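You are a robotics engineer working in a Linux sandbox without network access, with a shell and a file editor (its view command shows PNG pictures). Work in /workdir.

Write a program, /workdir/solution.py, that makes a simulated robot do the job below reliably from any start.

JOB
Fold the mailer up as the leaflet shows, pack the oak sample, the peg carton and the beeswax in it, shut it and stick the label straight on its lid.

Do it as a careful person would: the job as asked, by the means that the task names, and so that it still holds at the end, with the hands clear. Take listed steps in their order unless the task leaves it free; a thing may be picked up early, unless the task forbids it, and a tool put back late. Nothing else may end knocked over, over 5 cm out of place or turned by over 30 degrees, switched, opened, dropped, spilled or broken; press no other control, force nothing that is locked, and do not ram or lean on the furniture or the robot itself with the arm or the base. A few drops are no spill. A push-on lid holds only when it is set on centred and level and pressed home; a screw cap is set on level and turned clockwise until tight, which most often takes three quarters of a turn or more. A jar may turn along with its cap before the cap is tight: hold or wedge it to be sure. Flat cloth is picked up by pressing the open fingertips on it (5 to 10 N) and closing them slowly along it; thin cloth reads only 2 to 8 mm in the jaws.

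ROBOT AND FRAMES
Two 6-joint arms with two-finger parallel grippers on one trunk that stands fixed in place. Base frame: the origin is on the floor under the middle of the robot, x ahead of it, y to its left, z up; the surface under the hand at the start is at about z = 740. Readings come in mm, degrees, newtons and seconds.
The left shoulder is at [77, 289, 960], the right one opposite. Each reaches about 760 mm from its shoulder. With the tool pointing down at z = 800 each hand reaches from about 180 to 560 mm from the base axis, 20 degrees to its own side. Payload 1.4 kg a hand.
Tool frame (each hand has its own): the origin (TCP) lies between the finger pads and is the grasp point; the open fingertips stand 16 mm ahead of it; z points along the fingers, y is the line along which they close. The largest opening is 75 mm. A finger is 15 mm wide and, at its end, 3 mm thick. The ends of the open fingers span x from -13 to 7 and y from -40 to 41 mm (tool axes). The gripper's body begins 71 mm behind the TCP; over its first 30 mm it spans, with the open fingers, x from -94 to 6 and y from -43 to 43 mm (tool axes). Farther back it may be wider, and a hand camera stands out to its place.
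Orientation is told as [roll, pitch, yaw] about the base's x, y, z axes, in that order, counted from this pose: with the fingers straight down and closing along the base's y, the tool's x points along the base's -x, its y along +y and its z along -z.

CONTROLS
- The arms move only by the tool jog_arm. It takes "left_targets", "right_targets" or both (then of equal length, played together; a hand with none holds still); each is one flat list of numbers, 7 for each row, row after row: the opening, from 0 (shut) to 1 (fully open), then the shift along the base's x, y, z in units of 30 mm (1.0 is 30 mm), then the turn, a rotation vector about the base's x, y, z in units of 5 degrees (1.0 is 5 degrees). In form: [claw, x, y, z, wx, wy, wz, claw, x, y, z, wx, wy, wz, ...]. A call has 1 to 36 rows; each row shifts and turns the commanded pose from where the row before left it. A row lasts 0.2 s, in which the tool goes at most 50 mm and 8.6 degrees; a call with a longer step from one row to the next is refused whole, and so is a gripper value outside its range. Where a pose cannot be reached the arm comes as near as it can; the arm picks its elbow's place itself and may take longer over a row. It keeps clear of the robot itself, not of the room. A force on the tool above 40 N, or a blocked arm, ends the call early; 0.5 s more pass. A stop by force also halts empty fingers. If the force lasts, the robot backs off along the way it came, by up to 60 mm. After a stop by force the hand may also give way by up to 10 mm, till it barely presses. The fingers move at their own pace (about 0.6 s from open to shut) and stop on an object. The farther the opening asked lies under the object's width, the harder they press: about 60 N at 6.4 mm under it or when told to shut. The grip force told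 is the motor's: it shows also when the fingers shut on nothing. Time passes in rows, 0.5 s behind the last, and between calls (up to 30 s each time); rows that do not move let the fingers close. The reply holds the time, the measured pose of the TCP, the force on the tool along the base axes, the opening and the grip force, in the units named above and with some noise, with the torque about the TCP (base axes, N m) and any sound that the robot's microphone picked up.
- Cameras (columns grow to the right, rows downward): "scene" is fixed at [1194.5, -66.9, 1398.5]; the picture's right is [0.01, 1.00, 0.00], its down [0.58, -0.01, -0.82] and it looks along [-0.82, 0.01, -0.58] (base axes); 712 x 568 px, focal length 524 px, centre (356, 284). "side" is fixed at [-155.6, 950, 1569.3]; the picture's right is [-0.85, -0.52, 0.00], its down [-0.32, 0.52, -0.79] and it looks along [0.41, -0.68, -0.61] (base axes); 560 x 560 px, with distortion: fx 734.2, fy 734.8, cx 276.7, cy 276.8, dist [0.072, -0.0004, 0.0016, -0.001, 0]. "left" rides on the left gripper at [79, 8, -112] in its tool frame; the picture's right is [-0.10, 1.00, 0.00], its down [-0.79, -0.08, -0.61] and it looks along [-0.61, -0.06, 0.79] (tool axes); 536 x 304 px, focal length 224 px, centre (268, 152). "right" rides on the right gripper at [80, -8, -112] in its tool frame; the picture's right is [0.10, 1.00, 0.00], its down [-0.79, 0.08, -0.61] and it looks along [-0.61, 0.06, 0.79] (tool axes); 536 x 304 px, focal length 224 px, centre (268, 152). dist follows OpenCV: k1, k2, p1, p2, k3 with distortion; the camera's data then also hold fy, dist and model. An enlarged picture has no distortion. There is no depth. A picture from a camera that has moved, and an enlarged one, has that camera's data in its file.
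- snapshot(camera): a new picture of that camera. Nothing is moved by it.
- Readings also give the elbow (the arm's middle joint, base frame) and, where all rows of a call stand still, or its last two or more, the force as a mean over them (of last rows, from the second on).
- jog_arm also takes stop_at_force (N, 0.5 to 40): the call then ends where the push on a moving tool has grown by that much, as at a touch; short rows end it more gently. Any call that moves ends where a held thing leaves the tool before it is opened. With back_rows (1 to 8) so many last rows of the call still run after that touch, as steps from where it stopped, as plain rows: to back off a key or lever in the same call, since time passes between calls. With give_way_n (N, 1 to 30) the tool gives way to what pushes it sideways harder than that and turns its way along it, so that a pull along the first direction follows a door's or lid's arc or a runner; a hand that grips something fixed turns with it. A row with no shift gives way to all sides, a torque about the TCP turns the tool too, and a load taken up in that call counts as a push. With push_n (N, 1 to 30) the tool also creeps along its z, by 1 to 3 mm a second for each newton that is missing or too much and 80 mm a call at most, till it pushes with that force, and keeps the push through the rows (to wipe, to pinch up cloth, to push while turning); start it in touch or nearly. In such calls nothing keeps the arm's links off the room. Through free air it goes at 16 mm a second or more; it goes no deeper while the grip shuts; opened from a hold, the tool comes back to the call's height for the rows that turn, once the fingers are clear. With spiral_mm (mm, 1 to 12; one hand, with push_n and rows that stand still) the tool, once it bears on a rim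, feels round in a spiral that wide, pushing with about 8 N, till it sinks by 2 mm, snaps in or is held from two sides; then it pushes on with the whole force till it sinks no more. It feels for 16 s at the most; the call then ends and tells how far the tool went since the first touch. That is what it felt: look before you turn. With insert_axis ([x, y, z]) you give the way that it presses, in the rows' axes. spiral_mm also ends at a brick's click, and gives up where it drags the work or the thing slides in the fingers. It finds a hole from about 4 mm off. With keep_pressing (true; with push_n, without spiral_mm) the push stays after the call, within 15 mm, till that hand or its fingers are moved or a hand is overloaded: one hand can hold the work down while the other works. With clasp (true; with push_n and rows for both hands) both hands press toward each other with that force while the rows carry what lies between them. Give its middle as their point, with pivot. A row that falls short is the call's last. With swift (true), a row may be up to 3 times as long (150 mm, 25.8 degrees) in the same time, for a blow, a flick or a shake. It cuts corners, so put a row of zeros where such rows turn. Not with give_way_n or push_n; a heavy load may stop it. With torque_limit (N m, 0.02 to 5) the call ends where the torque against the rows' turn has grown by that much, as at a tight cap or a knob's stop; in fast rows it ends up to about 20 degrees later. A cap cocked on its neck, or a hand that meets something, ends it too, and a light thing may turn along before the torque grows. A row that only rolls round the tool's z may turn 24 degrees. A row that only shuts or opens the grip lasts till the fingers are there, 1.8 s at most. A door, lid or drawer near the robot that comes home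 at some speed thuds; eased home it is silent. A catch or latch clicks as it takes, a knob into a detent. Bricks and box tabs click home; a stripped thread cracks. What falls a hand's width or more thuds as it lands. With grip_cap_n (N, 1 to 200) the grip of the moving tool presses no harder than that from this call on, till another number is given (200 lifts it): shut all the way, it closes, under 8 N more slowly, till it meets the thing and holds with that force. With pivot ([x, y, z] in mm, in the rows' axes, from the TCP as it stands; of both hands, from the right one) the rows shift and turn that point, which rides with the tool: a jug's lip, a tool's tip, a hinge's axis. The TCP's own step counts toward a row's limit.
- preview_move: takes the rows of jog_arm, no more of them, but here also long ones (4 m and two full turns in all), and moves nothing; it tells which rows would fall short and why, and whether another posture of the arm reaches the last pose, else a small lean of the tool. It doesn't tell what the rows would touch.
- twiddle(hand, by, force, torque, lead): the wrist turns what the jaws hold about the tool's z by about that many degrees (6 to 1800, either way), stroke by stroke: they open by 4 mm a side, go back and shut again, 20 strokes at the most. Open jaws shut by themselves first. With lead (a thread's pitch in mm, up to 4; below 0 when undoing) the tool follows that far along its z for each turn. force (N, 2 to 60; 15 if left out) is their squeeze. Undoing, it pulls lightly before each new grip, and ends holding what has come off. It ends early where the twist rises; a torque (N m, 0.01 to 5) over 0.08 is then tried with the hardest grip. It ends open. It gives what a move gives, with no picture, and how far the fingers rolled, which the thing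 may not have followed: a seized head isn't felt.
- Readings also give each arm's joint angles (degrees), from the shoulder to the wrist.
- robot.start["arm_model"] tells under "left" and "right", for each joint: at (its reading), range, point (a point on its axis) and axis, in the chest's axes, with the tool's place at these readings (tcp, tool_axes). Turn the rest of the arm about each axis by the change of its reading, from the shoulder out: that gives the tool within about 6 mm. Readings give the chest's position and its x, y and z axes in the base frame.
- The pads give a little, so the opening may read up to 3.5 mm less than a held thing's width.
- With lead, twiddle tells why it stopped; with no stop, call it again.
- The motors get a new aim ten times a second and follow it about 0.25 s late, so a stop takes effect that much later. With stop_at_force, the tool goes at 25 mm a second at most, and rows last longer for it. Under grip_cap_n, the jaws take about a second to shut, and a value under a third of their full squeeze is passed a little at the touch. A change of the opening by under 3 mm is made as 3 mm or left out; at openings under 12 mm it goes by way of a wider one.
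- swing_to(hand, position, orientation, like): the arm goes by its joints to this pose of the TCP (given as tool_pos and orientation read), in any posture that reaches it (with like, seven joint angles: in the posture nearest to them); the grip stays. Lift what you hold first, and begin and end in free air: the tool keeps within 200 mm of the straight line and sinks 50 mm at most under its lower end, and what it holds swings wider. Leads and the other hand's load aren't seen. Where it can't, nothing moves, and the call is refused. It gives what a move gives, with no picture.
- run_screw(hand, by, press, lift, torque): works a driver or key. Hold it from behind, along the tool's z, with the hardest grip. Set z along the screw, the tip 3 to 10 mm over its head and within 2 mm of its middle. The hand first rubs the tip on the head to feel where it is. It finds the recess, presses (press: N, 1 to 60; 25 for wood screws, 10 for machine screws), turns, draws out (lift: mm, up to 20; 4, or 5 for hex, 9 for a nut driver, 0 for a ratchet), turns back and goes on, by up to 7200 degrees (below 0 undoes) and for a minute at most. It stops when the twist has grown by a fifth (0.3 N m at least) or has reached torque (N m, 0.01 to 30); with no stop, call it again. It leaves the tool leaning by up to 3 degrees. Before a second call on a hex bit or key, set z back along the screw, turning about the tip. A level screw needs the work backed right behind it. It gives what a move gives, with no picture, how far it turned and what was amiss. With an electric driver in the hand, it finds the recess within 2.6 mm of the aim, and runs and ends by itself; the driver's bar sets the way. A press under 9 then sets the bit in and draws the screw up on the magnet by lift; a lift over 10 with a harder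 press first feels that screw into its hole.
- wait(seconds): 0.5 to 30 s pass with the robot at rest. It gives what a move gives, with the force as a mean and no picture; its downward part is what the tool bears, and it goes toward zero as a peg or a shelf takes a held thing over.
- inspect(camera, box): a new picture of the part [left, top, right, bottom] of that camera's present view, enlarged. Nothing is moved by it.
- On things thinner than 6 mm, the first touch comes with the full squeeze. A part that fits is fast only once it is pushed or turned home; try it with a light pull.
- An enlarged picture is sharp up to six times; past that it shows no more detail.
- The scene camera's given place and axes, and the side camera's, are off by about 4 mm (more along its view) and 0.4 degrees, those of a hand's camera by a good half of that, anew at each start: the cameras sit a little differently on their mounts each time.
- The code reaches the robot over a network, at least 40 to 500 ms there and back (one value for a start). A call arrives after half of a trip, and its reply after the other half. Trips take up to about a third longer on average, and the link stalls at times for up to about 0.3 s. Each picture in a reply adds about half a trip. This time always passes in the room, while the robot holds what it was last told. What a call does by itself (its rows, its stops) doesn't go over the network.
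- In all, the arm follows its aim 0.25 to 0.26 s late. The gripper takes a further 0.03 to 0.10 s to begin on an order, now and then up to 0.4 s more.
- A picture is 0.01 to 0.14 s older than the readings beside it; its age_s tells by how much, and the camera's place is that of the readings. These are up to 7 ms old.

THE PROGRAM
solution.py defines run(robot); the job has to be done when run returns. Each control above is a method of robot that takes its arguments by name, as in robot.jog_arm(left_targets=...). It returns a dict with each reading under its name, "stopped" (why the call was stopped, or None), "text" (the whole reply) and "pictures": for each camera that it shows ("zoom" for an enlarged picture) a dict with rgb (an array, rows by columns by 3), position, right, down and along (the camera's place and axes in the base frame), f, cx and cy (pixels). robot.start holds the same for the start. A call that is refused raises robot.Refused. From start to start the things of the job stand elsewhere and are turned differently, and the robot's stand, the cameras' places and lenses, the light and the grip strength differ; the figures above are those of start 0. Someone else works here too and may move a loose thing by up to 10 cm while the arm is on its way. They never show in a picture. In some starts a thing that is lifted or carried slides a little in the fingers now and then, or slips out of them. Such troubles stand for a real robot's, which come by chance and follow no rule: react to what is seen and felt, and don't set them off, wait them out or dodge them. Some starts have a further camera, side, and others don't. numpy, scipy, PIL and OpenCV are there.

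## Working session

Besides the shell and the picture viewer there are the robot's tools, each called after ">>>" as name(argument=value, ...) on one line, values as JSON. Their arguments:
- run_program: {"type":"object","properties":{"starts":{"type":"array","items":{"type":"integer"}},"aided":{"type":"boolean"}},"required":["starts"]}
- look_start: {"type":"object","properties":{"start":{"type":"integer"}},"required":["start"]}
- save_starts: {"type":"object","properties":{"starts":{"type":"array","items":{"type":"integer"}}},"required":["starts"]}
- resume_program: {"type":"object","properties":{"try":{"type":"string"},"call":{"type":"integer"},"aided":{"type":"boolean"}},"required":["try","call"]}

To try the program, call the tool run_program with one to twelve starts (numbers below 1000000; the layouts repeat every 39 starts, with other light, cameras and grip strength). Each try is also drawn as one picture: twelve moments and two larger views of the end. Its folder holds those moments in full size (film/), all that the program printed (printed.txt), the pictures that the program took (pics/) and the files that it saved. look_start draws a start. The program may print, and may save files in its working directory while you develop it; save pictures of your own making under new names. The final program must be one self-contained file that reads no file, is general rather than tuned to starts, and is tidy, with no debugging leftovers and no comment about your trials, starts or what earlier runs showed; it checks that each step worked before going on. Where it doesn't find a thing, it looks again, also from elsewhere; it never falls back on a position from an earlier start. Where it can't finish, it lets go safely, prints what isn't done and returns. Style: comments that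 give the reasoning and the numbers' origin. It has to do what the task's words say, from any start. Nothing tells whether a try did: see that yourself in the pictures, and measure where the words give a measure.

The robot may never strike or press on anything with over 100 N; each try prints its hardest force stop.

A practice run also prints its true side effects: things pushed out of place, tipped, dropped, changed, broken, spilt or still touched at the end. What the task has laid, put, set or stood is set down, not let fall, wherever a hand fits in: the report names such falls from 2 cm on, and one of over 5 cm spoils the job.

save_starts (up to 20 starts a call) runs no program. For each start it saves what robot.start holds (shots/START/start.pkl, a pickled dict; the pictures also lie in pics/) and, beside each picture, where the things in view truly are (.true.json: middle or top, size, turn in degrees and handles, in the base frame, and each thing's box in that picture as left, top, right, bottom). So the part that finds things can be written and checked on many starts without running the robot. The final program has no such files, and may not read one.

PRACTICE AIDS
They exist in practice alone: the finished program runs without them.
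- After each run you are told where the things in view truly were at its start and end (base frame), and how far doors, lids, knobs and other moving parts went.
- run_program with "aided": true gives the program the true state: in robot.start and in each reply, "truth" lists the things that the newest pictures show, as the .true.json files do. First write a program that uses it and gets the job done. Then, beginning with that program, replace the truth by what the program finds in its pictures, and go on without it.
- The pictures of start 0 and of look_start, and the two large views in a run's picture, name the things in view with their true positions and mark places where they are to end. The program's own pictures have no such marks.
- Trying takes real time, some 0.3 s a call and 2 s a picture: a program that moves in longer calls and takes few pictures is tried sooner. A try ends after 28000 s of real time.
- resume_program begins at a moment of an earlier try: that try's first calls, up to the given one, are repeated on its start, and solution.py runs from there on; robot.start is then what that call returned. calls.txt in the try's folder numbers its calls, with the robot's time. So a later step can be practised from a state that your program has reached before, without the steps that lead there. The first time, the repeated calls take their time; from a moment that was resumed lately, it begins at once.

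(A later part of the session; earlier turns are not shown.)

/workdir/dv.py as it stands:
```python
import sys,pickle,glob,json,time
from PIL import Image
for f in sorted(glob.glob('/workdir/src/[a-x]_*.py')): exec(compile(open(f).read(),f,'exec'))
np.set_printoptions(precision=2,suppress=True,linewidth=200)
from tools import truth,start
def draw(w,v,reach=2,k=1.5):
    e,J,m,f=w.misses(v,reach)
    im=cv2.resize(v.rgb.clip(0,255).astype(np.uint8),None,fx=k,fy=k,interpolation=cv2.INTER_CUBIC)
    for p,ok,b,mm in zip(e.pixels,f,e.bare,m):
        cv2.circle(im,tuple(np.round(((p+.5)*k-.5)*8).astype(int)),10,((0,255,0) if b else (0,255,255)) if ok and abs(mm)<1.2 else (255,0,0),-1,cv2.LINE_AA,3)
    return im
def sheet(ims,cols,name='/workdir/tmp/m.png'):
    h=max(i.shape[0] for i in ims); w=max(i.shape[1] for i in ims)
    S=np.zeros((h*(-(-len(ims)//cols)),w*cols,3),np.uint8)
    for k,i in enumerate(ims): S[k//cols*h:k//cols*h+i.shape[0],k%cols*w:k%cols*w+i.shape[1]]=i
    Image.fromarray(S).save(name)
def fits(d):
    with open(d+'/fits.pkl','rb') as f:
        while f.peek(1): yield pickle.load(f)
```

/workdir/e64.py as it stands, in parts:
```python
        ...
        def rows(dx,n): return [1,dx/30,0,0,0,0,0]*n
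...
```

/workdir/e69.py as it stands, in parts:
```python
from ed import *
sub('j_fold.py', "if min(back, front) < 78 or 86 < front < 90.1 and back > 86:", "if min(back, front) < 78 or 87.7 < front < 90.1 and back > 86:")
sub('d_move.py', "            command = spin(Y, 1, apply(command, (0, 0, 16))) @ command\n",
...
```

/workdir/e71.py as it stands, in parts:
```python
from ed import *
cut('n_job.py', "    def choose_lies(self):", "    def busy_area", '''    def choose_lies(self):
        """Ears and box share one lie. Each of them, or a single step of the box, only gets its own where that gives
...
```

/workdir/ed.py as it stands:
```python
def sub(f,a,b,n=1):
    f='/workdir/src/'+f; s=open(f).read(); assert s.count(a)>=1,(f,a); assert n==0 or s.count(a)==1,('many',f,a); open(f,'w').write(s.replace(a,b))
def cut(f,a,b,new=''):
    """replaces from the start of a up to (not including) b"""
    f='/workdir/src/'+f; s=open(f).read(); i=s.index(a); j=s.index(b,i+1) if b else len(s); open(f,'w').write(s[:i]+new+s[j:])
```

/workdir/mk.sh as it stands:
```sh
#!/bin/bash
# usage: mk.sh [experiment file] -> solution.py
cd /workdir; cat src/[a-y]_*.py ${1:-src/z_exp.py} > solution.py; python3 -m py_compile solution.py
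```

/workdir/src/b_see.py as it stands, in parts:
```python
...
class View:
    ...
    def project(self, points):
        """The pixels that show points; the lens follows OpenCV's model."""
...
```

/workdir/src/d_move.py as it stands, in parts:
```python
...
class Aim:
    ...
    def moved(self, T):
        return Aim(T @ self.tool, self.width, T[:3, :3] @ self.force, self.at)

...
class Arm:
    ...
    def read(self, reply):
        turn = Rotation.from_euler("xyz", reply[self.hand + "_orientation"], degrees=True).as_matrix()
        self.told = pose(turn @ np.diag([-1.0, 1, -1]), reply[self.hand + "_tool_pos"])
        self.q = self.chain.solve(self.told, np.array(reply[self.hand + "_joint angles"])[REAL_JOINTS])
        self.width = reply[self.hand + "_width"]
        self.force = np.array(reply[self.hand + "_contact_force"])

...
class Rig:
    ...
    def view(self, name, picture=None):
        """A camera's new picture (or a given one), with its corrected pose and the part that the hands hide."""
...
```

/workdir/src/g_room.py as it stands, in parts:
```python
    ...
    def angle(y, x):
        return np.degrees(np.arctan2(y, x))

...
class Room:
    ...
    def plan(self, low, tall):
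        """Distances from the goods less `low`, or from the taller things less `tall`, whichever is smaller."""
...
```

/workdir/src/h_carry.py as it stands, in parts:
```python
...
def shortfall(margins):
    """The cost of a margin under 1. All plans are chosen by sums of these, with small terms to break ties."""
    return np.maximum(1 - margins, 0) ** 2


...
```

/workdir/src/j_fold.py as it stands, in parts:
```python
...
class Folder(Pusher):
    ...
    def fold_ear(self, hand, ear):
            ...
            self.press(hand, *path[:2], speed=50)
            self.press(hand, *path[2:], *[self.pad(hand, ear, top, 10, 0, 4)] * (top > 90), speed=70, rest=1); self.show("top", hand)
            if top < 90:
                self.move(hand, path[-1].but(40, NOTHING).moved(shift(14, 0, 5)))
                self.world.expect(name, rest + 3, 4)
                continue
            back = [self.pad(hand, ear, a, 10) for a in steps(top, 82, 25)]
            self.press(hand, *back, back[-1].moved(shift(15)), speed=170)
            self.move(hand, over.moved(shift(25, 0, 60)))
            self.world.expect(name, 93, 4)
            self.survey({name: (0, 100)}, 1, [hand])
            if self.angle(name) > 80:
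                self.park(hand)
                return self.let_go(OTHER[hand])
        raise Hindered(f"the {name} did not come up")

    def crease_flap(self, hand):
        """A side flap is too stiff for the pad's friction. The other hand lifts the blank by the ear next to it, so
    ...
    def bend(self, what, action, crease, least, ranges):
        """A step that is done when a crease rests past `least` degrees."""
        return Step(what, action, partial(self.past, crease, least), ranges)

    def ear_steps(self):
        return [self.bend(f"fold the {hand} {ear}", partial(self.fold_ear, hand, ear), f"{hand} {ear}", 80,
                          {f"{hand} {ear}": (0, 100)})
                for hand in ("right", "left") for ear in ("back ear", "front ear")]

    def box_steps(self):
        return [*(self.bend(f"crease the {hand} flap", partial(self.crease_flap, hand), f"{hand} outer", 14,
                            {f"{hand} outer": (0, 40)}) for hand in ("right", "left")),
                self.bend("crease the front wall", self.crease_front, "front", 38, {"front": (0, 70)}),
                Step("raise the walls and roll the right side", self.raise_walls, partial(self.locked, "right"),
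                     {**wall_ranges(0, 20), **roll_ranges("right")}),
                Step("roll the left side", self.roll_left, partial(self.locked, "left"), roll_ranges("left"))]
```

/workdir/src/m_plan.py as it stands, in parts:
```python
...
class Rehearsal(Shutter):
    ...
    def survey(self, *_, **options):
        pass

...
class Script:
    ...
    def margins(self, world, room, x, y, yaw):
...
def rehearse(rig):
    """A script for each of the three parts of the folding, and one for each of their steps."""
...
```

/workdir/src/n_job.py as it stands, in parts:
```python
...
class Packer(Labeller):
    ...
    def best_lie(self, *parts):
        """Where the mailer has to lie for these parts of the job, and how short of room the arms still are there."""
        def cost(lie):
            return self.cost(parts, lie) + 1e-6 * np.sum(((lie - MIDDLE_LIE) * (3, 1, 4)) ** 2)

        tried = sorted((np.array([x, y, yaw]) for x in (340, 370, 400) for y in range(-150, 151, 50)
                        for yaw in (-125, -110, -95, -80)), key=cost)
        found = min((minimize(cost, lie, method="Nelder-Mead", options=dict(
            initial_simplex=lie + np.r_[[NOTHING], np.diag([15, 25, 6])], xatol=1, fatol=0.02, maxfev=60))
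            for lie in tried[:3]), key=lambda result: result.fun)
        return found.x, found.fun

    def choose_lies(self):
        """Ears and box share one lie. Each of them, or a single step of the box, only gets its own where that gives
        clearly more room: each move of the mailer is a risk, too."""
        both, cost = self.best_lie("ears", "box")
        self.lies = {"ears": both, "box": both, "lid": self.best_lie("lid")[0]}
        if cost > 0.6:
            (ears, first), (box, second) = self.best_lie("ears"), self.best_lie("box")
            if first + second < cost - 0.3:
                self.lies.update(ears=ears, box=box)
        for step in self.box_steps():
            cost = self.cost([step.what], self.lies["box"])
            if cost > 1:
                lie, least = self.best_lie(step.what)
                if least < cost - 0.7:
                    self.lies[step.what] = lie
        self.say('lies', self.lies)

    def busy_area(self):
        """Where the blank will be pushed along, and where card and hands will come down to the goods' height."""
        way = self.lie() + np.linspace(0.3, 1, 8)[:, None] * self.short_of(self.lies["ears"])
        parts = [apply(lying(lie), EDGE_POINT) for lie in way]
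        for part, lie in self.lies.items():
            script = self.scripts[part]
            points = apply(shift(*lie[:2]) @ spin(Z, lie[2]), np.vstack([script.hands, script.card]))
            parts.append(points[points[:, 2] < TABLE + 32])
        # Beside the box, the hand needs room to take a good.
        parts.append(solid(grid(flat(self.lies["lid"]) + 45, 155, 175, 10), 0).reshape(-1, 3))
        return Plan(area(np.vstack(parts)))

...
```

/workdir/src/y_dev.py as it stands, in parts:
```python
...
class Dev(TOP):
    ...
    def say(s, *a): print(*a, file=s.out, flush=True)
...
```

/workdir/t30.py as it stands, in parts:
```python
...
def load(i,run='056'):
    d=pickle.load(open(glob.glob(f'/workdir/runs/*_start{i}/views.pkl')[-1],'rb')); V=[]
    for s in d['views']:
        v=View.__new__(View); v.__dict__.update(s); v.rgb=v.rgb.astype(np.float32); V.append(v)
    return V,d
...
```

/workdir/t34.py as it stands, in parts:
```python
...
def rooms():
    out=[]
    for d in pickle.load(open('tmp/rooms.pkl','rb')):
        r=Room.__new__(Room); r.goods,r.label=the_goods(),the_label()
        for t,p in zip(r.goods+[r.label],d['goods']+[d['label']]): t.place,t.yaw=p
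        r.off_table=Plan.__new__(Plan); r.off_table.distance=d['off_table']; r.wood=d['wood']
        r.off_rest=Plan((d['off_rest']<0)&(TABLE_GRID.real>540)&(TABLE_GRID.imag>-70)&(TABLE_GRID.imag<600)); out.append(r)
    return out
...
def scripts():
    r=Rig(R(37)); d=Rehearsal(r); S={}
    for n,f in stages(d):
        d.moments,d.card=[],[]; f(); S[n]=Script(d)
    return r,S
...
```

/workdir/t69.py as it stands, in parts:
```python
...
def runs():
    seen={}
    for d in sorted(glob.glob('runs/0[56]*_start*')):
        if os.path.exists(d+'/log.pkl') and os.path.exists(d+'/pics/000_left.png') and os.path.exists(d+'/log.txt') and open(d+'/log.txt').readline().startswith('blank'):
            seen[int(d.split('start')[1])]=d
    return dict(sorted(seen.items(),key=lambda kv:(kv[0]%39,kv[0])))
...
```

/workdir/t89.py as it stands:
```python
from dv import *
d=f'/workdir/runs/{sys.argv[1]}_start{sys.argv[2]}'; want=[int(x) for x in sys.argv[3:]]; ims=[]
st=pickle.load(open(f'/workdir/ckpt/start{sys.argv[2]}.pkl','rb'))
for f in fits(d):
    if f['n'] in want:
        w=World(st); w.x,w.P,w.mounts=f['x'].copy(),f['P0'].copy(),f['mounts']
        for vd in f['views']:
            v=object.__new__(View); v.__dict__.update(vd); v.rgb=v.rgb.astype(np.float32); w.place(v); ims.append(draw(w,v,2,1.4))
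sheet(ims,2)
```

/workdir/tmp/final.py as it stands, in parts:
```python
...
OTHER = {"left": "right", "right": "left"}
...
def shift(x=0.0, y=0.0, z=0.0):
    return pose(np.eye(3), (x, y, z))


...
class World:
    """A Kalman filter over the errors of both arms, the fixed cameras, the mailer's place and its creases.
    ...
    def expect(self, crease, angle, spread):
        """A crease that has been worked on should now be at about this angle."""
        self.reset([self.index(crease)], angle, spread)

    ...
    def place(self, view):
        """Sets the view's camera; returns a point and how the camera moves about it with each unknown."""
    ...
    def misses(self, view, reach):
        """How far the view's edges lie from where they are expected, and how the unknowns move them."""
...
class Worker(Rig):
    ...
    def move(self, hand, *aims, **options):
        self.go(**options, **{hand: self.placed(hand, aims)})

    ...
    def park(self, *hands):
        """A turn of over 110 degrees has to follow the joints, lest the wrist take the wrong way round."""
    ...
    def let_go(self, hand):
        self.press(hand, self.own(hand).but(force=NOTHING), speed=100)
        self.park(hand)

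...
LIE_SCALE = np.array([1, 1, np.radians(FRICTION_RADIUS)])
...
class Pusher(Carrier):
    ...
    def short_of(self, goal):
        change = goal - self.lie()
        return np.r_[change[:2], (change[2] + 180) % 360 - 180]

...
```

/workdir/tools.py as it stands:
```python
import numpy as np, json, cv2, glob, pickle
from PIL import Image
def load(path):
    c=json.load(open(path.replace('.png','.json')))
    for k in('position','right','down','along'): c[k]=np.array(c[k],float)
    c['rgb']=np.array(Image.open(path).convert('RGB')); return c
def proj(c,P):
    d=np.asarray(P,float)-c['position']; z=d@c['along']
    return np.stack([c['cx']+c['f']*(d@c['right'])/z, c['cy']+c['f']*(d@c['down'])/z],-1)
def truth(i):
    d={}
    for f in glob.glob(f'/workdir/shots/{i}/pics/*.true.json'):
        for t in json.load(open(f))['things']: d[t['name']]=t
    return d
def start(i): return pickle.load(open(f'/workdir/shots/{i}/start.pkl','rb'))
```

```bash
cd /workdir; cat src/b_see.py | sed -n 1,220p
```

```text
# ---------------------------------------------------------------- pictures

def balanced(rgb):
    """Takes out a camera's colour cast: the wooden table gets 0.68 of its red as blue, the card 2.2 times."""
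    red, green, blue = rgb[::3, ::3].reshape(-1, 3).T + 1
    tints = []
    for ratio, kind in ((0.68, (red > 1.2 * blue) & (red > 70) & (green > 0.75 * red) & (green < 0.97 * red)),
                        (2.2, (blue > 1.65 * red) & (blue > 55) & (green > 1.25 * red))):
        if kind.mean() > 0.03:
            tints.append(np.median(blue[kind] / red[kind]) / ratio)
    tint = np.clip(np.mean(tints), 0.8, 1.25) if tints else 1.0
    return rgb * np.float32([tint ** 0.5, 1, tint ** -0.5])


class View:
    """A picture with its camera."""

    def __init__(self, picture):
        self.rgb = balanced(np.asarray(picture["rgb"]).astype(np.float32))
        axes = np.array([picture["right"], picture["down"], picture["along"]], float).T
        self.told = pose(Rotation.from_matrix(axes).as_matrix(), picture["position"])
        self.camera = self.told
        self.f = np.array([picture["f"], picture.get("fy", picture["f"])])
        self.centre = np.array([picture["cx"], picture["cy"]]) - 0.5
        self.dist = picture.get("dist")
        self.size = np.array(self.rgb.shape[1::-1])

    def project(self, points):
        """The pixels that show points; the lens follows OpenCV's model."""
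        d = apply(inverse(self.camera), points)
        xy = d[..., :2] / np.maximum(d[..., 2:], 1e-3)
        if self.dist is not None:
            k1, k2, p1, p2, k3 = self.dist
            x, y = xy[..., 0], xy[..., 1]
            r2 = np.minimum(x * x + y * y, 2.0)
            k = 1 + r2 * (k1 + r2 * (k2 + r2 * k3))
            xy = np.stack([x * k + 2 * p1 * x * y + p2 * (r2 + 2 * x * x),
                           y * k + 2 * p2 * x * y + p1 * (r2 + 2 * y * y)], -1)
        return xy * self.f + self.centre

    def depth(self, points):
        return (np.asarray(points, float) - self.camera[:3, 3]) @ self.camera[:3, 2]

    def shows(self, points, margin=0):
        p = self.project(points)
        return (self.depth(points) > 30) & np.all((p >= margin) & (p <= self.size - 1 - margin), -1)


def pick(image, pixels):
    """The image's values at a table of pixels; not a number outside of it."""
    p = np.clip(pixels, -99, 9999).astype(np.float32)
    return cv2.remap(image, p[..., 0], p[..., 1], cv2.INTER_LINEAR,
                     borderMode=cv2.BORDER_CONSTANT, borderValue=(np.nan,) * 3)


def robust_step(J, misses, width, prior, start):
    """Least squares that pays little heed to misses far over `width`; `prior` pulls start + step to zero.
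    Neighbouring edge points err alike, so each counts as if it were uncertain by twice that width."""
    step = np.zeros(len(start))
    for _ in range(6):
        weight = 1 / (1 + ((misses - J @ step) / width) ** 2) ** 2 / (2 * width) ** 2
        information = J.T @ (J * weight[:, None]) + prior
        step = np.linalg.solve(information, J.T @ (weight * misses) - prior @ start)
    return step, information


def nominal_mount(hand):
    """A hand camera's pose in its tool's frame, as the pictures' data tell it."""
    s = SIDE[hand]
    axes = [[-0.0975 * s, 0.9952, 0], [-0.7871, -0.077 * s, -0.612], [-0.6091, -0.0597 * s, 0.7908]]
    return pose(Rotation.from_matrix(np.array(axes).T).as_matrix(), (79.5, 7.75 * s, -111.35))


# A finger's outline, traced in its camera's pictures, in tool axes with y counted from the pad.
FINGER_BACK = [(6, y, z) for y, z in ((2.67, 14), (3.01, 12), (3.35, 10), (3.89, 7), (4.42, 4), (5.14, 0), (5.84, -4),
                                      (6.55, -8), (7.51, -12), (9.15, -16), (10.83, -20), (12.51, -24), (14.18, -28))]
FINGER_PAD = [(x, 0, z) for x, z in ((-8.12, 13), (-9.93, 11), (-12.52, 8), (-16.12, 4), (-19.13, 0), (-21.68, -4),
                                     (-24.24, -8), (-26.82, -12), (-29.42, -16), (-31.94, -20))]
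FINGER_END = [(6, 1.5, 15.49)]


def find_mount(view, hand):
    """Where the camera truly sits in the tool's frame, from the outline of the dark, fully open fingers.
    By the task it may be some 3 mm and 0.2 degrees off; the outline is sought within ever fewer pixels."""
    nominal = nominal_mount(hand)
    bright = view.rgb.max(2)
    lines = [(np.array(line) + 37.5 * Y) * (1, s, 1)
             for s in (1, -1) for line in (FINGER_BACK, FINGER_PAD, FINGER_END)]
    view.camera = nominal
    normals = []
    for line, sense in zip(lines, (1, -1, 0, -1, 1, 0)):
        across = np.gradient(view.project(line), axis=0)[:, ::-1] * (1, -1) if sense else np.array([[0, -1.0]])
        normals += [unit(a) * (sense * np.sign(a[0]) or 1) for a in across]
    points, normals = np.concatenate(lines), np.array(normals)

    def pixels(error):
        view.camera = nudge(error, nominal[:3, 3]) @ nominal
        return view.project(points)

    error = np.zeros(6)
    for reach in (14, 12, 8, 4, 2):
        p = pixels(error)
        steps = np.arange(-reach - 3, reach + 3.1, 0.5)
        line = pick(bright, p[:, None] + normals[:, None] * steps[:, None])
        rise = line[:, 4:] - line[:, :-4]
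        contrast = rise / (line[:, :-4] + 15)
        near = contrast[:, 3:-3].argmax(1)[:, None] + np.arange(7)
        weight = np.maximum(np.take_along_axis(rise, near, 1), 1e-3) ** 2
        misses = (weight * steps[near + 2]).sum(1) / weight.sum(1)
        J = np.stack([((pixels(error + e / 20) - p) * normals).sum(1) * 20 for e in np.eye(6)], 1)
        clear = contrast.max(1) > 0.15
        error = error + robust_step(J[clear], misses[clear], reach / 8,
                                    np.diag(np.array([3, 3, 3, 0.2, 0.2, 0.2]) ** -2), error)[0]
    return nudge(error, nominal[:3, 3]) @ nominal


def hand_mask(view, tool, width):
    """The part of a picture that a gripper covers: the task's figures for it, a few mm larger."""
    mask = np.zeros(view.size[::-1], np.uint8)
    blade = np.array([(7, -1, 17), (7, 4, 17), (-8, -1, 17), (7, 10, -12), (7, 31, -62), (-57, -1, -26), (7, -1, -62),
                      (-98, -1, -44), (-98, 28, -62), (-98, -1, -62)]) + width / 2 * Y
    body = [(x, y, z) for x in (7, -98) for y in (-56, 56) for z in (-60, -100)]
    for part in (blade, blade * (1, -1, 1), body):
        points = apply(tool, part)
        if view.depth(points).min() > 5:
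            hull = cv2.convexHull(np.round(np.clip(view.project(points), -3000, 3000)).astype(np.int32))
            cv2.fillConvexPoly(mask, hull, 1)
    return mask


def card_votes(view):
    """At half size: 1 where a view shows blue card, -1 where it shows wood, 0 where the robot may be in the way.
    Blue over red is 2.2 on the card, 0.68 on wood and about 1 on the grey robot; the limits lie between these."""
    red, _, blue = cv2.resize(view.rgb, None, fx=0.5, fy=0.5, interpolation=cv2.INTER_AREA).transpose(2, 0, 1)
    return (blue > 1.45 * red + 3).astype(np.float32) - (red > 1.2 * blue + 3)


def silhouette(view, frames, shape):
    """The half-size pixels that the blank covers."""
    mask = np.zeros(shape, np.uint8)
    for name, frame in frames.items():
        corners = apply(frame, PANELS[name][3])
        if view.depth(corners).min() > 10:
            cv2.fillPoly(mask, [np.round(view.project(corners) * 4 - 2).astype(np.int32)], 1, shift=3)
    return mask


def first_card(frames, eye, points):
    """How far beyond each point the ray from the eye first meets the blank (mm; below 0 in front of it)."""
    nearest = np.full(len(points), np.inf)
    for k, frame in enumerate(frames.values()):
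        back = inverse(frame)
        origin, rays = apply(back, eye), (points - eye) @ back[:3, :3].T
        t = (CARD / 2 - origin[2]) / np.where(np.abs(rays[:, 2]) < 1e-6, 1e-6, rays[:, 2])
        hit = (t > 0) & (owner_at(origin + rays * t[:, None]) == k + 1)
        nearest[hit] = np.minimum(nearest[hit], t[hit])
    return (nearest - 1) * np.linalg.norm(points - eye, axis=1)


class Edges:
    """The blank's edges that a view should show, and where it does show them. Left out are edges that the card or a
    hand hides, and those of panels that are seen at under 10 degrees."""

    def __init__(self, view, frames, hidden):
        eye = view.camera[:3, 3]
        T = np.array(list(frames.values()))[EDGE_PANEL]
        middle = card_points(frames)
        out = np.einsum("nij,nj->ni", T[:, :3, :3], EDGE_NORMAL)
        sight = (eye - middle) / np.linalg.norm(eye - middle, axis=1, keepdims=True)
        facing = (sight * T[:, :3, 2]).sum(1)
        points = middle + T[:, :3, 2] * np.sign(facing)[:, None] * CARD / 2
        across = np.cross(np.cross(T[:, :3, 2], out), sight)
        across /= np.maximum(np.linalg.norm(across, axis=1, keepdims=True), 1e-9)
        across *= np.sign((across * out).sum(1))[:, None]
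        scale = view.f[0] / np.maximum(view.depth(points), 1)
        # Against more card an edge shows only by its brown cut face, if that is over a pixel wide.
        gap = np.maximum(3.5, 2.5 / scale)[:, None]
        bare = np.isinf(first_card(frames, eye, points + across * gap))
        cut_width = -CARD * np.sign(facing) * (across * T[:, :3, 2]).sum(1) * scale
        keep = view.shows(points, 4) & (np.abs(facing) > 0.17) & (first_card(frames, eye, points) > -4)
        keep &= bare | (EDGE_CUT & (cut_width > 1.2))
        pixels = view.project(points)
        ij = np.clip(np.round(pixels), 0, view.size - 1).astype(int)
        keep &= hidden[ij[:, 1], ij[:, 0]] == 0
        self.panel, self.points, self.bare = EDGE_PANEL[keep], points[keep], bare[keep]
        self.pixels = pixels[keep]
        along = view.project(self.points + np.cross(T[keep, :3, 2], out[keep]) / 10) - self.pixels
        normal = along[:, ::-1] * (1, -1) / np.maximum(np.linalg.norm(along, axis=1, keepdims=True), 1e-9)
        # Pixels along the normal for each millimetre that a point moves along x, y and z.
        slope = np.stack([((view.project(self.points + e / 10) - self.pixels) * normal).sum(1) * 10
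                          for e in (X, Y, Z)], 1)
        sense = np.sign((slope * across[keep]).sum(1))[:, None]
        self.normal, self.scale = normal * sense, np.linalg.norm(slope, axis=1)
        self.across = slope * sense / self.scale[:, None]

    def search(self, view, reach):
        """For each point, how many mm outward the nearest end of the blue lies, and whether there is one in reach."""
        n = int(min(self.scale.max() * reach, 100)) + 8
        steps = np.arange(-n, n + 1)
        line = pick(view.rgb, self.pixels[:, None] + self.normal[:, None] * steps[:, None])
        # Wood and cut edges have 0.68 of their red as blue, so this is near zero on both.
        blue = line[..., 2] - 0.68 * line[..., 0]
        card = line[..., 2] > 1.45 * line[..., 0] + 3
        warm = line[..., 0] > 1.12 * line[..., 2] + 2
        k = np.arange(3, len(steps) - 7)
        # A cut face is too thin for the blue to fade fully on it, so there the edge is taken higher up the slope.
        level = np.where(self.bare, 0.5, 0.62)[:, None] * (blue[:, k - 2] + blue[:, k - 3]) / 2
        edge = card[:, k - 2] & card[:, k - 3] & (blue[:, k] >= level) & (blue[:, k + 1] < level)
        # Grey beyond an edge is the robot in front of the card; but behind the raised lid there may be anything.
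        warm |= ~card & (self.bare & (self.points[:, 2] > TABLE + 100))[:, None]
        edge &= np.where(self.bare[:, None], warm[:, k + 2] | warm[:, k + 4] | warm[:, k + 7],
                         warm[:, k + 1] | warm[:, k + 2] | card[:, k + 4] | card[:, k + 7])
        distance = np.where(edge, np.abs(steps[k] + 0.5), np.inf)
        best, rows = distance.argmin(1), np.arange(len(distance))
        a, b = blue[rows, k[best]], blue[rows, k[best] + 1]
        offset = steps[k[best]] + (a - level[rows, best]) / np.maximum(a - b, 1e-3)
        found = distance.min(1) < np.maximum(self.scale * reach, 2)
        return np.where(found, offset, 0) / self.scale, found
```

```bash
cd /workdir; cp -r src bak/src_080; cat > e72.py <<'EOF'
from ed import *
cut('n_job.py', "    def choose_lies(self):", "    def busy_area", '''    def choose_lies(self):
        """Ears and box share one lie, unless that is cramped and several give clearly more room."""
        both, cost = self.best_lie("ears", "box")
        self.lies = {"ears": both, "box": both}
        if cost > 0.6:
            names = [step.what for step in self.ear_steps() + self.box_steps()]
            lies = self.series_of_lies(names)
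            if lies[0] is not lies[-1]:
                self.lies = dict(zip(names, lies))
        self.lies["lid"] = self.best_lie("lid")[0]
        self.say('lies', self.lies)

    def series_of_lies(self, names):
        """A lie for each step, from the best way to cut the steps into runs. Each move of the mailer is a risk, too;
        it counts like a margin of 0.3, and the more the longer it is."""
        plans = [(0, [self.lie()])]
        for last in range(1, len(names) + 1):
            longer = []
            for first, (cost, lies) in enumerate(plans):
                lie, more = self.best_lie(*names[first:last])
                toll = 0.5 + np.linalg.norm((lie - lies[-1]) * LIE_SCALE) / 300
                longer.append((cost + more + toll, lies + [lie] * (last - first)))
            plans.append(min(longer, key=lambda plan: plan[0]))
        return plans[-1][1][1:]

''')
sub('n_job.py', "for x in (340, 370, 400) for y", "for x in (340, 370, 400, 455) for y")
sub('n_job.py', '''self.short_of(self.lies["ears"])''', '''self.short_of(next(iter(self.lies.values())))''')
sub('j_fold.py', '''for hand in ("right", "left") for ear in ("back ear", "front ear")]''', '''for hand, walls in (("right", ("back", "front")), ("left", ("front", "back"))) for ear in ("back ear", "front ear")]''')
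cut('j_fold.py', "    def ear_steps(self):", "    def box_steps", '''    def ear_steps(self):
        """The left back ear comes last: like the walls after it, it needs the blank near the robot."""
        ears = ("right", "back ear"), ("right", "front ear"), ("left", "front ear"), ("left", "back ear")
        return [self.bend(f"fold the {hand} {ear}", partial(self.fold_ear, hand, ear), f"{hand} {ear}", 80,
                          {f"{hand} {ear}": (0, 100)}) for hand, ear in ears]

''')
EOF
python3 e72.py; export OMP_NUM_THREADS=1; cat > t87.py <<'EOF'
from dv import *
import t34
class R: pass
def make(i):
    r=R(); r.start=start(i); p=object.__new__(Packer); p.robot=r; p.world=World(r.start); p.room=t34.rooms()[i]; p.say=lambda *a:None
    m=[t for t in truth(i) if t['name']=='mailer'][0] if isinstance(truth(i),list) else truth(i)['mailer']
    p.world.x[p.world.at['mailer']]=(*m['centre'][:2],m['yaw'])
    return p
for i in map(int,sys.argv[1:]):
    p=make(i); t=time.time(); p.scripts=rehearse(p); p.choose_lies(); t=time.time()-t
    if t>10 or 'ears' not in p.lies:
      print(i,'%.0f s'%t,p.lie().round(),'both %.1f'%p.best_lie('ears','box')[1],p.lies.get('ears',np.zeros(0)).round())
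      if 'ears' not in p.lies:
        for k,l in p.lies.items(): m=p.scripts[k].margins(p.world,p.room,*l); print('    ',k[:28].ljust(28),l.round(),'%.1f'%shortfall(m).sum(),m.round(1))
EOF
timeout 570 python3 t87.py $(seq 0 38)
```

```text
(no output)
```

```bash
cd /workdir; export OMP_NUM_THREADS=1; sed -i 's/^    if t>10 or .ears. not in p.lies:/    print(i,"%.0f s"%t,flush=True)\n    if t>10 or "ears" not in p.lies:/' t87.py; timeout 400 python3 -u t87.py 9 3
```

```text
9 5 s
3 149 s
3 149 s [ 456. -129. -101.] both 8.8 []
     fold the right back ear      [ 457. -106.  -98.] 0.0 [ 3.   0.9 12.3  8.2  2.   1.4  5.7  4.5  0.9 10.3  4.6]
     fold the right front ear     [ 457. -106.  -98.] 0.1 [0.7 0.9 5.6 8.2 1.9 3.6 8.5 4.5 3.9 3.7 4.2]
     fold the left front ear      [ 457. -106.  -98.] 0.0 [1.4 0.9 7.6 8.2 1.9 3.2 8.5 4.5 3.9 4.6 4.4]
     fold the left back ear       [ 313.   28. -109.] 0.0 [1.7 1.1 1.9 8.2 2.  2.3 4.8 4.4 3.8 6.  2. ]
     crease the right flap        [ 450.  -92. -100.] 0.0 [2.6 1.  5.5 8.2 1.3 1.4 8.4 4.5 4.  6.8 4.7]
     crease the left flap         [ 346.   -1. -121.] 0.0 [ 3.   0.9  0.9  8.2  1.1  1.   3.1  4.5  3.5 10.5  1.6]
     crease the front wall        [ 346.   -1. -121.] 0.6 [3.2 0.9 0.5 8.2 0.8 0.4 7.5 4.  3.2 8.1 1.6]
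     raise the walls and roll the [366. -98. -81.] 0.9 [0.6 0.2 1.7 8.2 1.4 2.  9.9 4.7 1.8 3.9 2.7]
     roll the left side           [366. -98. -81.] 0.0 [ 1.7  2.8  2.7  8.2  1.3  3.8 13.6  3.4  1.8  9.4  4.8]
     lid                          [390.   1. -90.] 0.0 [ 3.4  9.6  4.4  8.2  0.9  2.9 12.8  1.2  2.9  5.6  3.2]
```

```bash
cd /workdir; export OMP_NUM_THREADS=1; sed -i 's|toll = 0.5 + np.linalg.norm((lie - lies\[-1\]) \* LIE_SCALE) / 300|toll = 0.8 + np.linalg.norm((lie - lies[-1]) * LIE_SCALE) / 150|' src/n_job.py; cat > t92.py <<'EOF'
import sys; args=sys.argv; sys.argv=args[:1]
exec(open('t87.py').read())
out=[]
for i in range(39):
    p=make(i); p.scripts=rehearse(p); l,c=p.best_lie('ears','box')
    if c>0.3: print(i,p.lie().round(),l.round(),round(c,2),flush=True)
EOF
timeout 560 python3 -u t92.py
```

```text
0 [ 351. -181. -100.] [ 344. -122.  -90.] 2.28
3 [ 456. -129. -101.] [ 329.   35. -109.] 8.76
5 [271.  93. -94.] [ 392.   90. -100.] 0.83
6 [274. -94. -88.] [369. -55. -93.] 0.41
11 [263. 101. -96.] [369.  18. -94.] 0.84
12 [261. -35. -93.] [ 359. -105.  -91.] 0.75
26 [348. -21. -84.] [373.  62. -96.] 0.3
27 [ 291.   48. -113.] [ 358.   33. -111.] 4.44
```

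```bash
cd /workdir; export OMP_NUM_THREADS=1; timeout 575 python3 -u t87.py 0 3 27 | cut -c1-150
```

```text
0 136 s
0 136 s [ 351. -181. -100.] both 2.3 []
     fold the right back ear      [ 402. -127. -107.] 0.0 [2.1 1.2 7.2 8.2 2.  2.8 7.6 4.6 3.5 5.1 4.3]
     fold the right front ear     [ 402. -127. -107.] 0.0 [ 7.5  1.2  1.   8.2  1.9  3.5 10.   4.5  4.  10.6  3.2]
     fold the left front ear      [ 402. -127. -107.] 0.0 [ 7.5  1.2  5.2  8.2  1.9  3.4 10.   4.4  4.4 11.6  3.4]
     fold the left back ear       [ 342. -128.  -89.] 0.1 [ 5.   0.7  7.1  8.2  2.   2.3  6.1  4.4  1.9 10.3  4. ]
     crease the right flap        [ 342. -128.  -89.] 0.3 [ 1.2  0.9  0.5  8.2  1.1  2.6 15.2  3.7  1.9  4.9  4.6]
     crease the left flap         [ 342. -128.  -89.] 0.4 [ 7.2  0.6  0.5  8.2  1.3  5.8 12.4  4.5  1.9 11.9  3.2]
     crease the front wall        [ 342. -128.  -89.] 0.5 [ 7.2  0.9  0.4  8.2  1.2  0.8 11.   4.5  1.9 11.2  1.6]
     raise the walls and roll the [ 342. -128.  -89.] 0.2 [ 2.   0.9  0.6  8.2  1.4  1.4 10.7  4.5  1.9  5.2  1.2]
     roll the left side           [ 342. -128.  -89.] 0.0 [ 7.2 11.1  2.5  8.2  1.5  3.6 14.7  3.9  1.9 11.9  4.4]
     lid                          [390.   1. -90.] 0.0 [ 6.7  9.6  4.4  8.2  0.9  2.9 12.5  1.2  2.9 13.1  3.2]
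3 143 s
3 143 s [ 456. -129. -101.] both 8.8 []
     fold the right back ear      [ 457. -106.  -98.] 0.0 [ 3.   0.9 12.3  8.2  2.   1.4  5.7  4.5  0.9 10.3  4.6]
     fold the right front ear     [ 457. -106.  -98.] 0.1 [0.7 0.9 5.6 8.2 1.9 3.6 8.5 4.5 3.9 3.7 4.2]
     fold the left front ear      [ 457. -106.  -98.] 0.0 [1.4 0.9 7.6 8.2 1.9 3.2 8.5 4.5 3.9 4.6 4.4]
     fold the left back ear       [ 366. -100.  -80.] 0.5 [1.8 0.3 6.6 8.2 2.  3.1 6.1 4.5 1.6 5.6 4.6]
     crease the right flap        [ 366. -100.  -80.] 1.5 [0.  0.3 1.  8.2 1.1 2.9 5.8 4.4 1.6 7.5 4.8]
     crease the left flap         [ 366. -100.  -80.] 0.6 [ 1.8  0.2  0.7  8.2  1.3  6.2 13.8  4.3  1.6  7.2  4. ]
     crease the front wall        [ 366. -100.  -80.] 1.7 [-0.1  0.2  1.7  8.2  1.3  1.7 10.5  4.5  1.6  5.5  3.2]
     raise the walls and roll the [ 366. -100.  -80.] 1.0 [ 0.4  0.2  1.7  8.2  1.4  2.  10.2  4.6  1.6  3.9  2.7]
     roll the left side           [ 366. -100.  -80.] 0.0 [ 1.7  2.7  2.5  8.2  1.3  3.7 13.4  3.4  1.6  9.4  4.9]
     lid                          [390.   1. -90.] 0.0 [ 3.4  9.6  4.4  8.2  0.9  2.9 12.8  1.2  2.9  5.6  3.2]
27 148 s
27 148 s [ 291.   48. -113.] both 4.4 []
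     fold the right back ear      [ 342.   45. -115.] 0.5 [0.3 1.  2.5 8.2 2.  1.1 8.3 4.7 4.3 3.3 2.9]
     fold the right front ear     [ 342.   45. -115.] 2.3 [ 5.1  1.  -0.5  2.7  1.9  1.1 11.   4.4  3.6  9.3  1.6]
     fold the left front ear      [ 342.   45. -115.] 0.0 [ 5.4  1.   1.7  8.2  1.9  1.1 11.   4.1  4.3  8.7  1.7]
     fold the left back ear       [ 342.   45. -115.] 0.0 [1.5 1.  2.5 8.2 2.  0.9 1.6 4.5 4.3 6.4 2.9]
     crease the right flap        [ 342.   45. -115.] 0.2 [ 0.9  1.   0.5  8.2  1.3  1.1 11.   3.6  2.9  5.6  2.1]
     crease the left flap         [ 361.   19. -109.] 0.0 [ 2.1  1.   1.2  8.2  1.1  2.3  4.5  4.4  4.7 10.3  3.4]
     crease the front wall        [ 361.   19. -109.] 0.0 [2.3 1.  1.2 8.2 1.1 1.  6.9 4.1 3.2 7.2 3.4]
     raise the walls and roll the [ 361.   19. -109.] 0.1 [1.1 1.  0.7 8.2 0.9 2.3 7.3 4.  2.8 5.3 2. ]
     roll the left side           [ 361.   19. -109.] 0.0 [ 2.3  5.1  4.5  8.2  1.9  2.3  6.3  4.4  4.7 10.2  3.4]
     lid                          [390.   0. -90.] 0.0 [ 1.6  5.8  4.4  8.2  0.9  2.9 11.7  1.2  2.9  6.2  3.1]
```

```bash
cd /workdir; cat > e73.py <<'EOF'
from ed import *
sub('b_see.py', '''    """The blank's edges that a view should show, and where it does show them. Left out are edges that the card or a
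    hand hides, and those of panels that are seen at under 10 degrees."""''', '''    """The blank's edges that a view should show, and where it does show them. Left out are edges that the card, a
    hand or the robot's crossbar hides, and those of panels that are seen at under 10 degrees."""''')
sub('b_see.py', '''        pixels = view.project(points)
        ij = np.clip''', '''        # In the pictures, the crossbar's upper front edge runs along x = 150, z = 841.
        keep &= (eye[0] > 150) | (sight[:, 0] * (841 - eye[2]) > sight[:, 2] * (150 - eye[0]))
        pixels = view.project(points)
        ij = np.clip''')
sub('j_fold.py', '''            self.move(hand, over.moved(shift(25, 0, 60)))
            self.world.expect(name, 93, 4)
            self.survey({name: (0, 100)}, 1, [hand])
            if self.angle(name) > 80:
                self.park(hand)
                return self.let_go(OTHER[hand])
''', '''            self.move(hand, over.moved(shift(25, 0, 60)))
            # From here the crossbar may hide a front ear, so it is checked from the side.
            self.park(hand)
            self.world.expect(name, 93, 4)
            self.survey({name: (0, 100)}, 1, [hand])
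            if self.angle(name) > 80:
                return self.let_go(OTHER[hand])
            self.move(hand, over.moved(shift(z=85)))
''')
EOF
python3 e73.py; export OMP_NUM_THREADS=1; python3 t89.py 080 198 337 362 372 383; ./mk.sh && V=9 python3 fake.py 9 | cut -c1-160 | grep -E "TROUBLE|END|Err|FAIL"
```

```text
END 570 1000.6000000000004 cpu 29 wall 28 MB 473 < 
```

View /workdir/tmp/m.png

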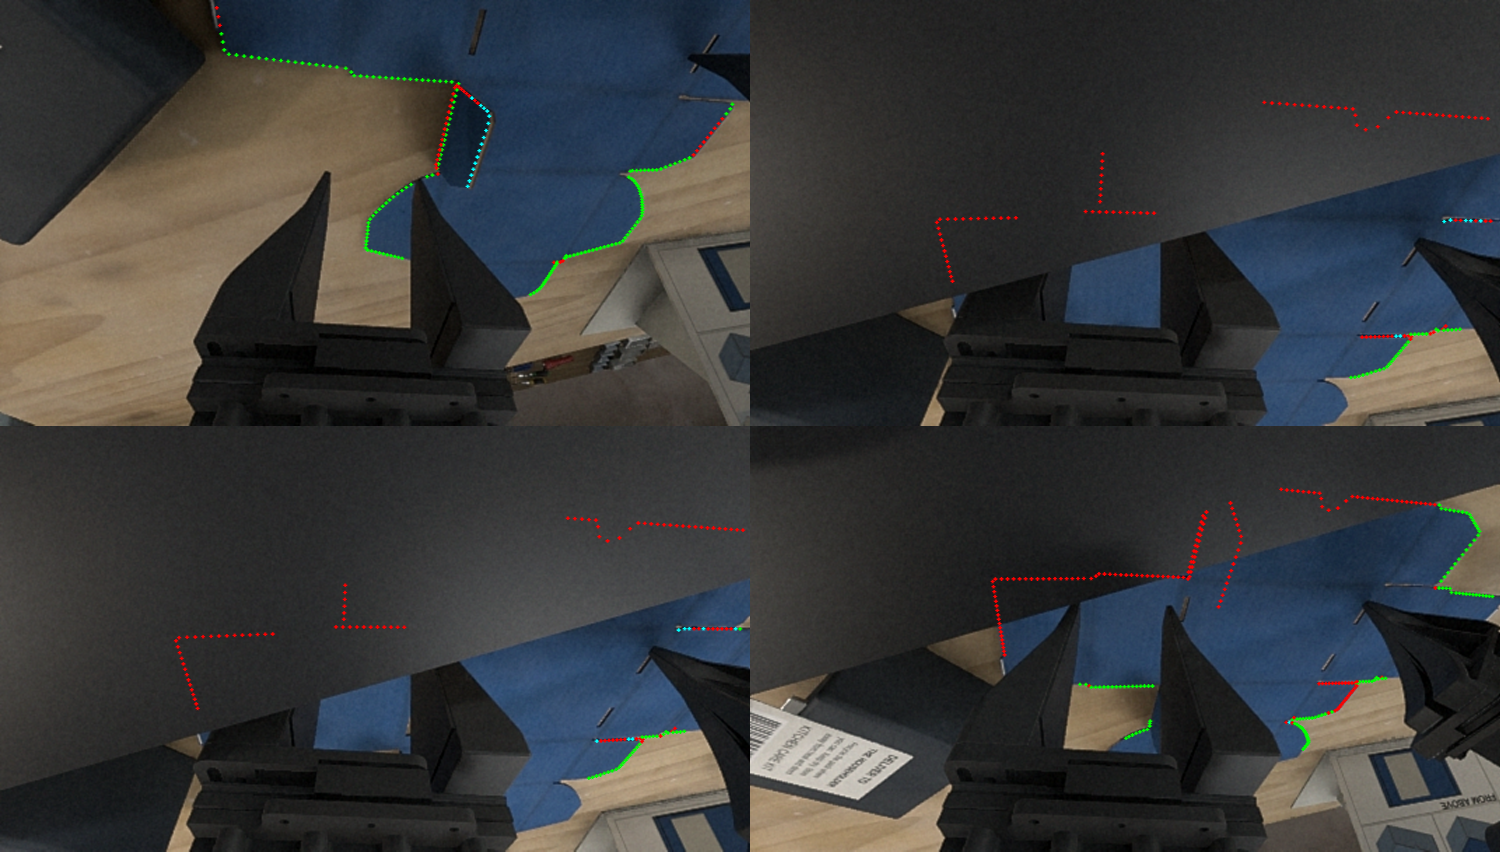

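```bash
cd /workdir; export OMP_NUM_THREADS=1; cat > t93.py <<'EOF'
from dv import *
st=pickle.load(open('/workdir/ckpt/start198.pkl','rb')); L=[]
for f in fits('/workdir/runs/080_start198'):
    px={362:[(0,246),(535,111)],383:[(0,188),(535,21)]}.get(f['n'])
    if px:
        w=World(st); w.x,w.mounts=f['x'].copy(),f['mounts']
        v=object.__new__(View); v.__dict__.update(f['views'][0]); w.place(v); e=v.camera[:3,3]
        r=[v.camera[:3,:3]@np.r_[(np.array(p)-v.centre)/v.f,1] for p in px]
        print(f['n'],e,[d[0]/d[2] for d in r]); L.append((e,np.mean([d[0]/d[2] for d in r])))
(e1,s1),(e2,s2)=L
z=(e2[0]-e1[0]+s1*e1[2]-s2*e2[2])/(s1-s2); print(e1[0]+s1*(z-e1[2]),z)
EOF
python3 t93.py
```

```text
362 [129.35 -54.73 900.97] [np.float64(-0.748808043203501), np.float64(-0.8226882558034783)]
383 [106.35 -76.18 953.26] [np.float64(-0.5600456535590341), np.float64(-0.49430808386614866)]
143.21020119683646 883.338067495275
```

```bash
cd /workdir; cat > e74.py <<'EOF'
from ed import *
sub('b_see.py', '''        # In the pictures, the crossbar's upper front edge runs along x = 150, z = 841.
        keep &= (eye[0] > 150) | (sight[:, 0] * (841 - eye[2]) > sight[:, 2] * (150 - eye[0]))''',
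'''        # From over the crossbar, the pictures show its upper front edge near x = 162, z = 853.
        keep &= (eye[0] > 162) | (sight[:, 0] * (853 - eye[2]) > sight[:, 2] * (162 - eye[0]))''')
EOF
python3 e74.py; export OMP_NUM_THREADS=1; ./mk.sh; cat > t94.py <<'EOF'
from dv import *
# how many edges that were truly found does the crossbar rule drop?
for s in (198,195,167,168):
    st=pickle.load(open(f'/workdir/ckpt/start{s}.pkl','rb')); rows=[]
    for f in fits(f'/workdir/runs/080_start{s}'):
        w=World(st); w.x,w.mounts=f['x'].copy(),f['mounts']
        for vd in f['views']:
            v=object.__new__(View); v.__dict__.update(vd); v.rgb=v.rgb.astype(np.float32); w.place(v)
            if v.camera[0,3]<162 and f['n']<460:
                e,J,m,fo=w.misses(v,2); rows.append(f"{f['n']}{v.name[0]}:{(fo&(abs(m)<1.2)).sum()}/{len(m)}")
    print(s,' '.join(rows))
EOF
python3 t94.py; grep -h "look" runs/080_start195/log.txt | awk '{print $2":"$3}' | tr '\n' ' '
```

```text
198 362r:38/60 372r:39/61 383r:114/188
195 51s:278/351 58s:243/380
167 
168 
look:round 51:484/573 58:452/609 64:153/162 72:162/168 82:150/157 93:186/215 109:505/681 114:127/173 123:133/177 133:237/281 142:153/160 153:157/163 164:156/163 175:195/225 184:127/153 194:122/153 203:197/252 221:549/758 239:459/721 260:487/699 267:355/461 279:375/509 291:405/557 297:464/649 305:241/410 318:168/292 324:200/357 335:162/289 346:224/354 362:210/357 380:164/252 390:185/322 412:176/321 421:176/469 433:139/443 436:121/443 460:139/436 481:153/450 505:157/472 513:237/686 525:274/732 537:287/704 543:141/437 557:384/763 566:334/706 580:324/671 586:136/388 611:394/765 617:203/567 633:462/986 657:146/466 
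```

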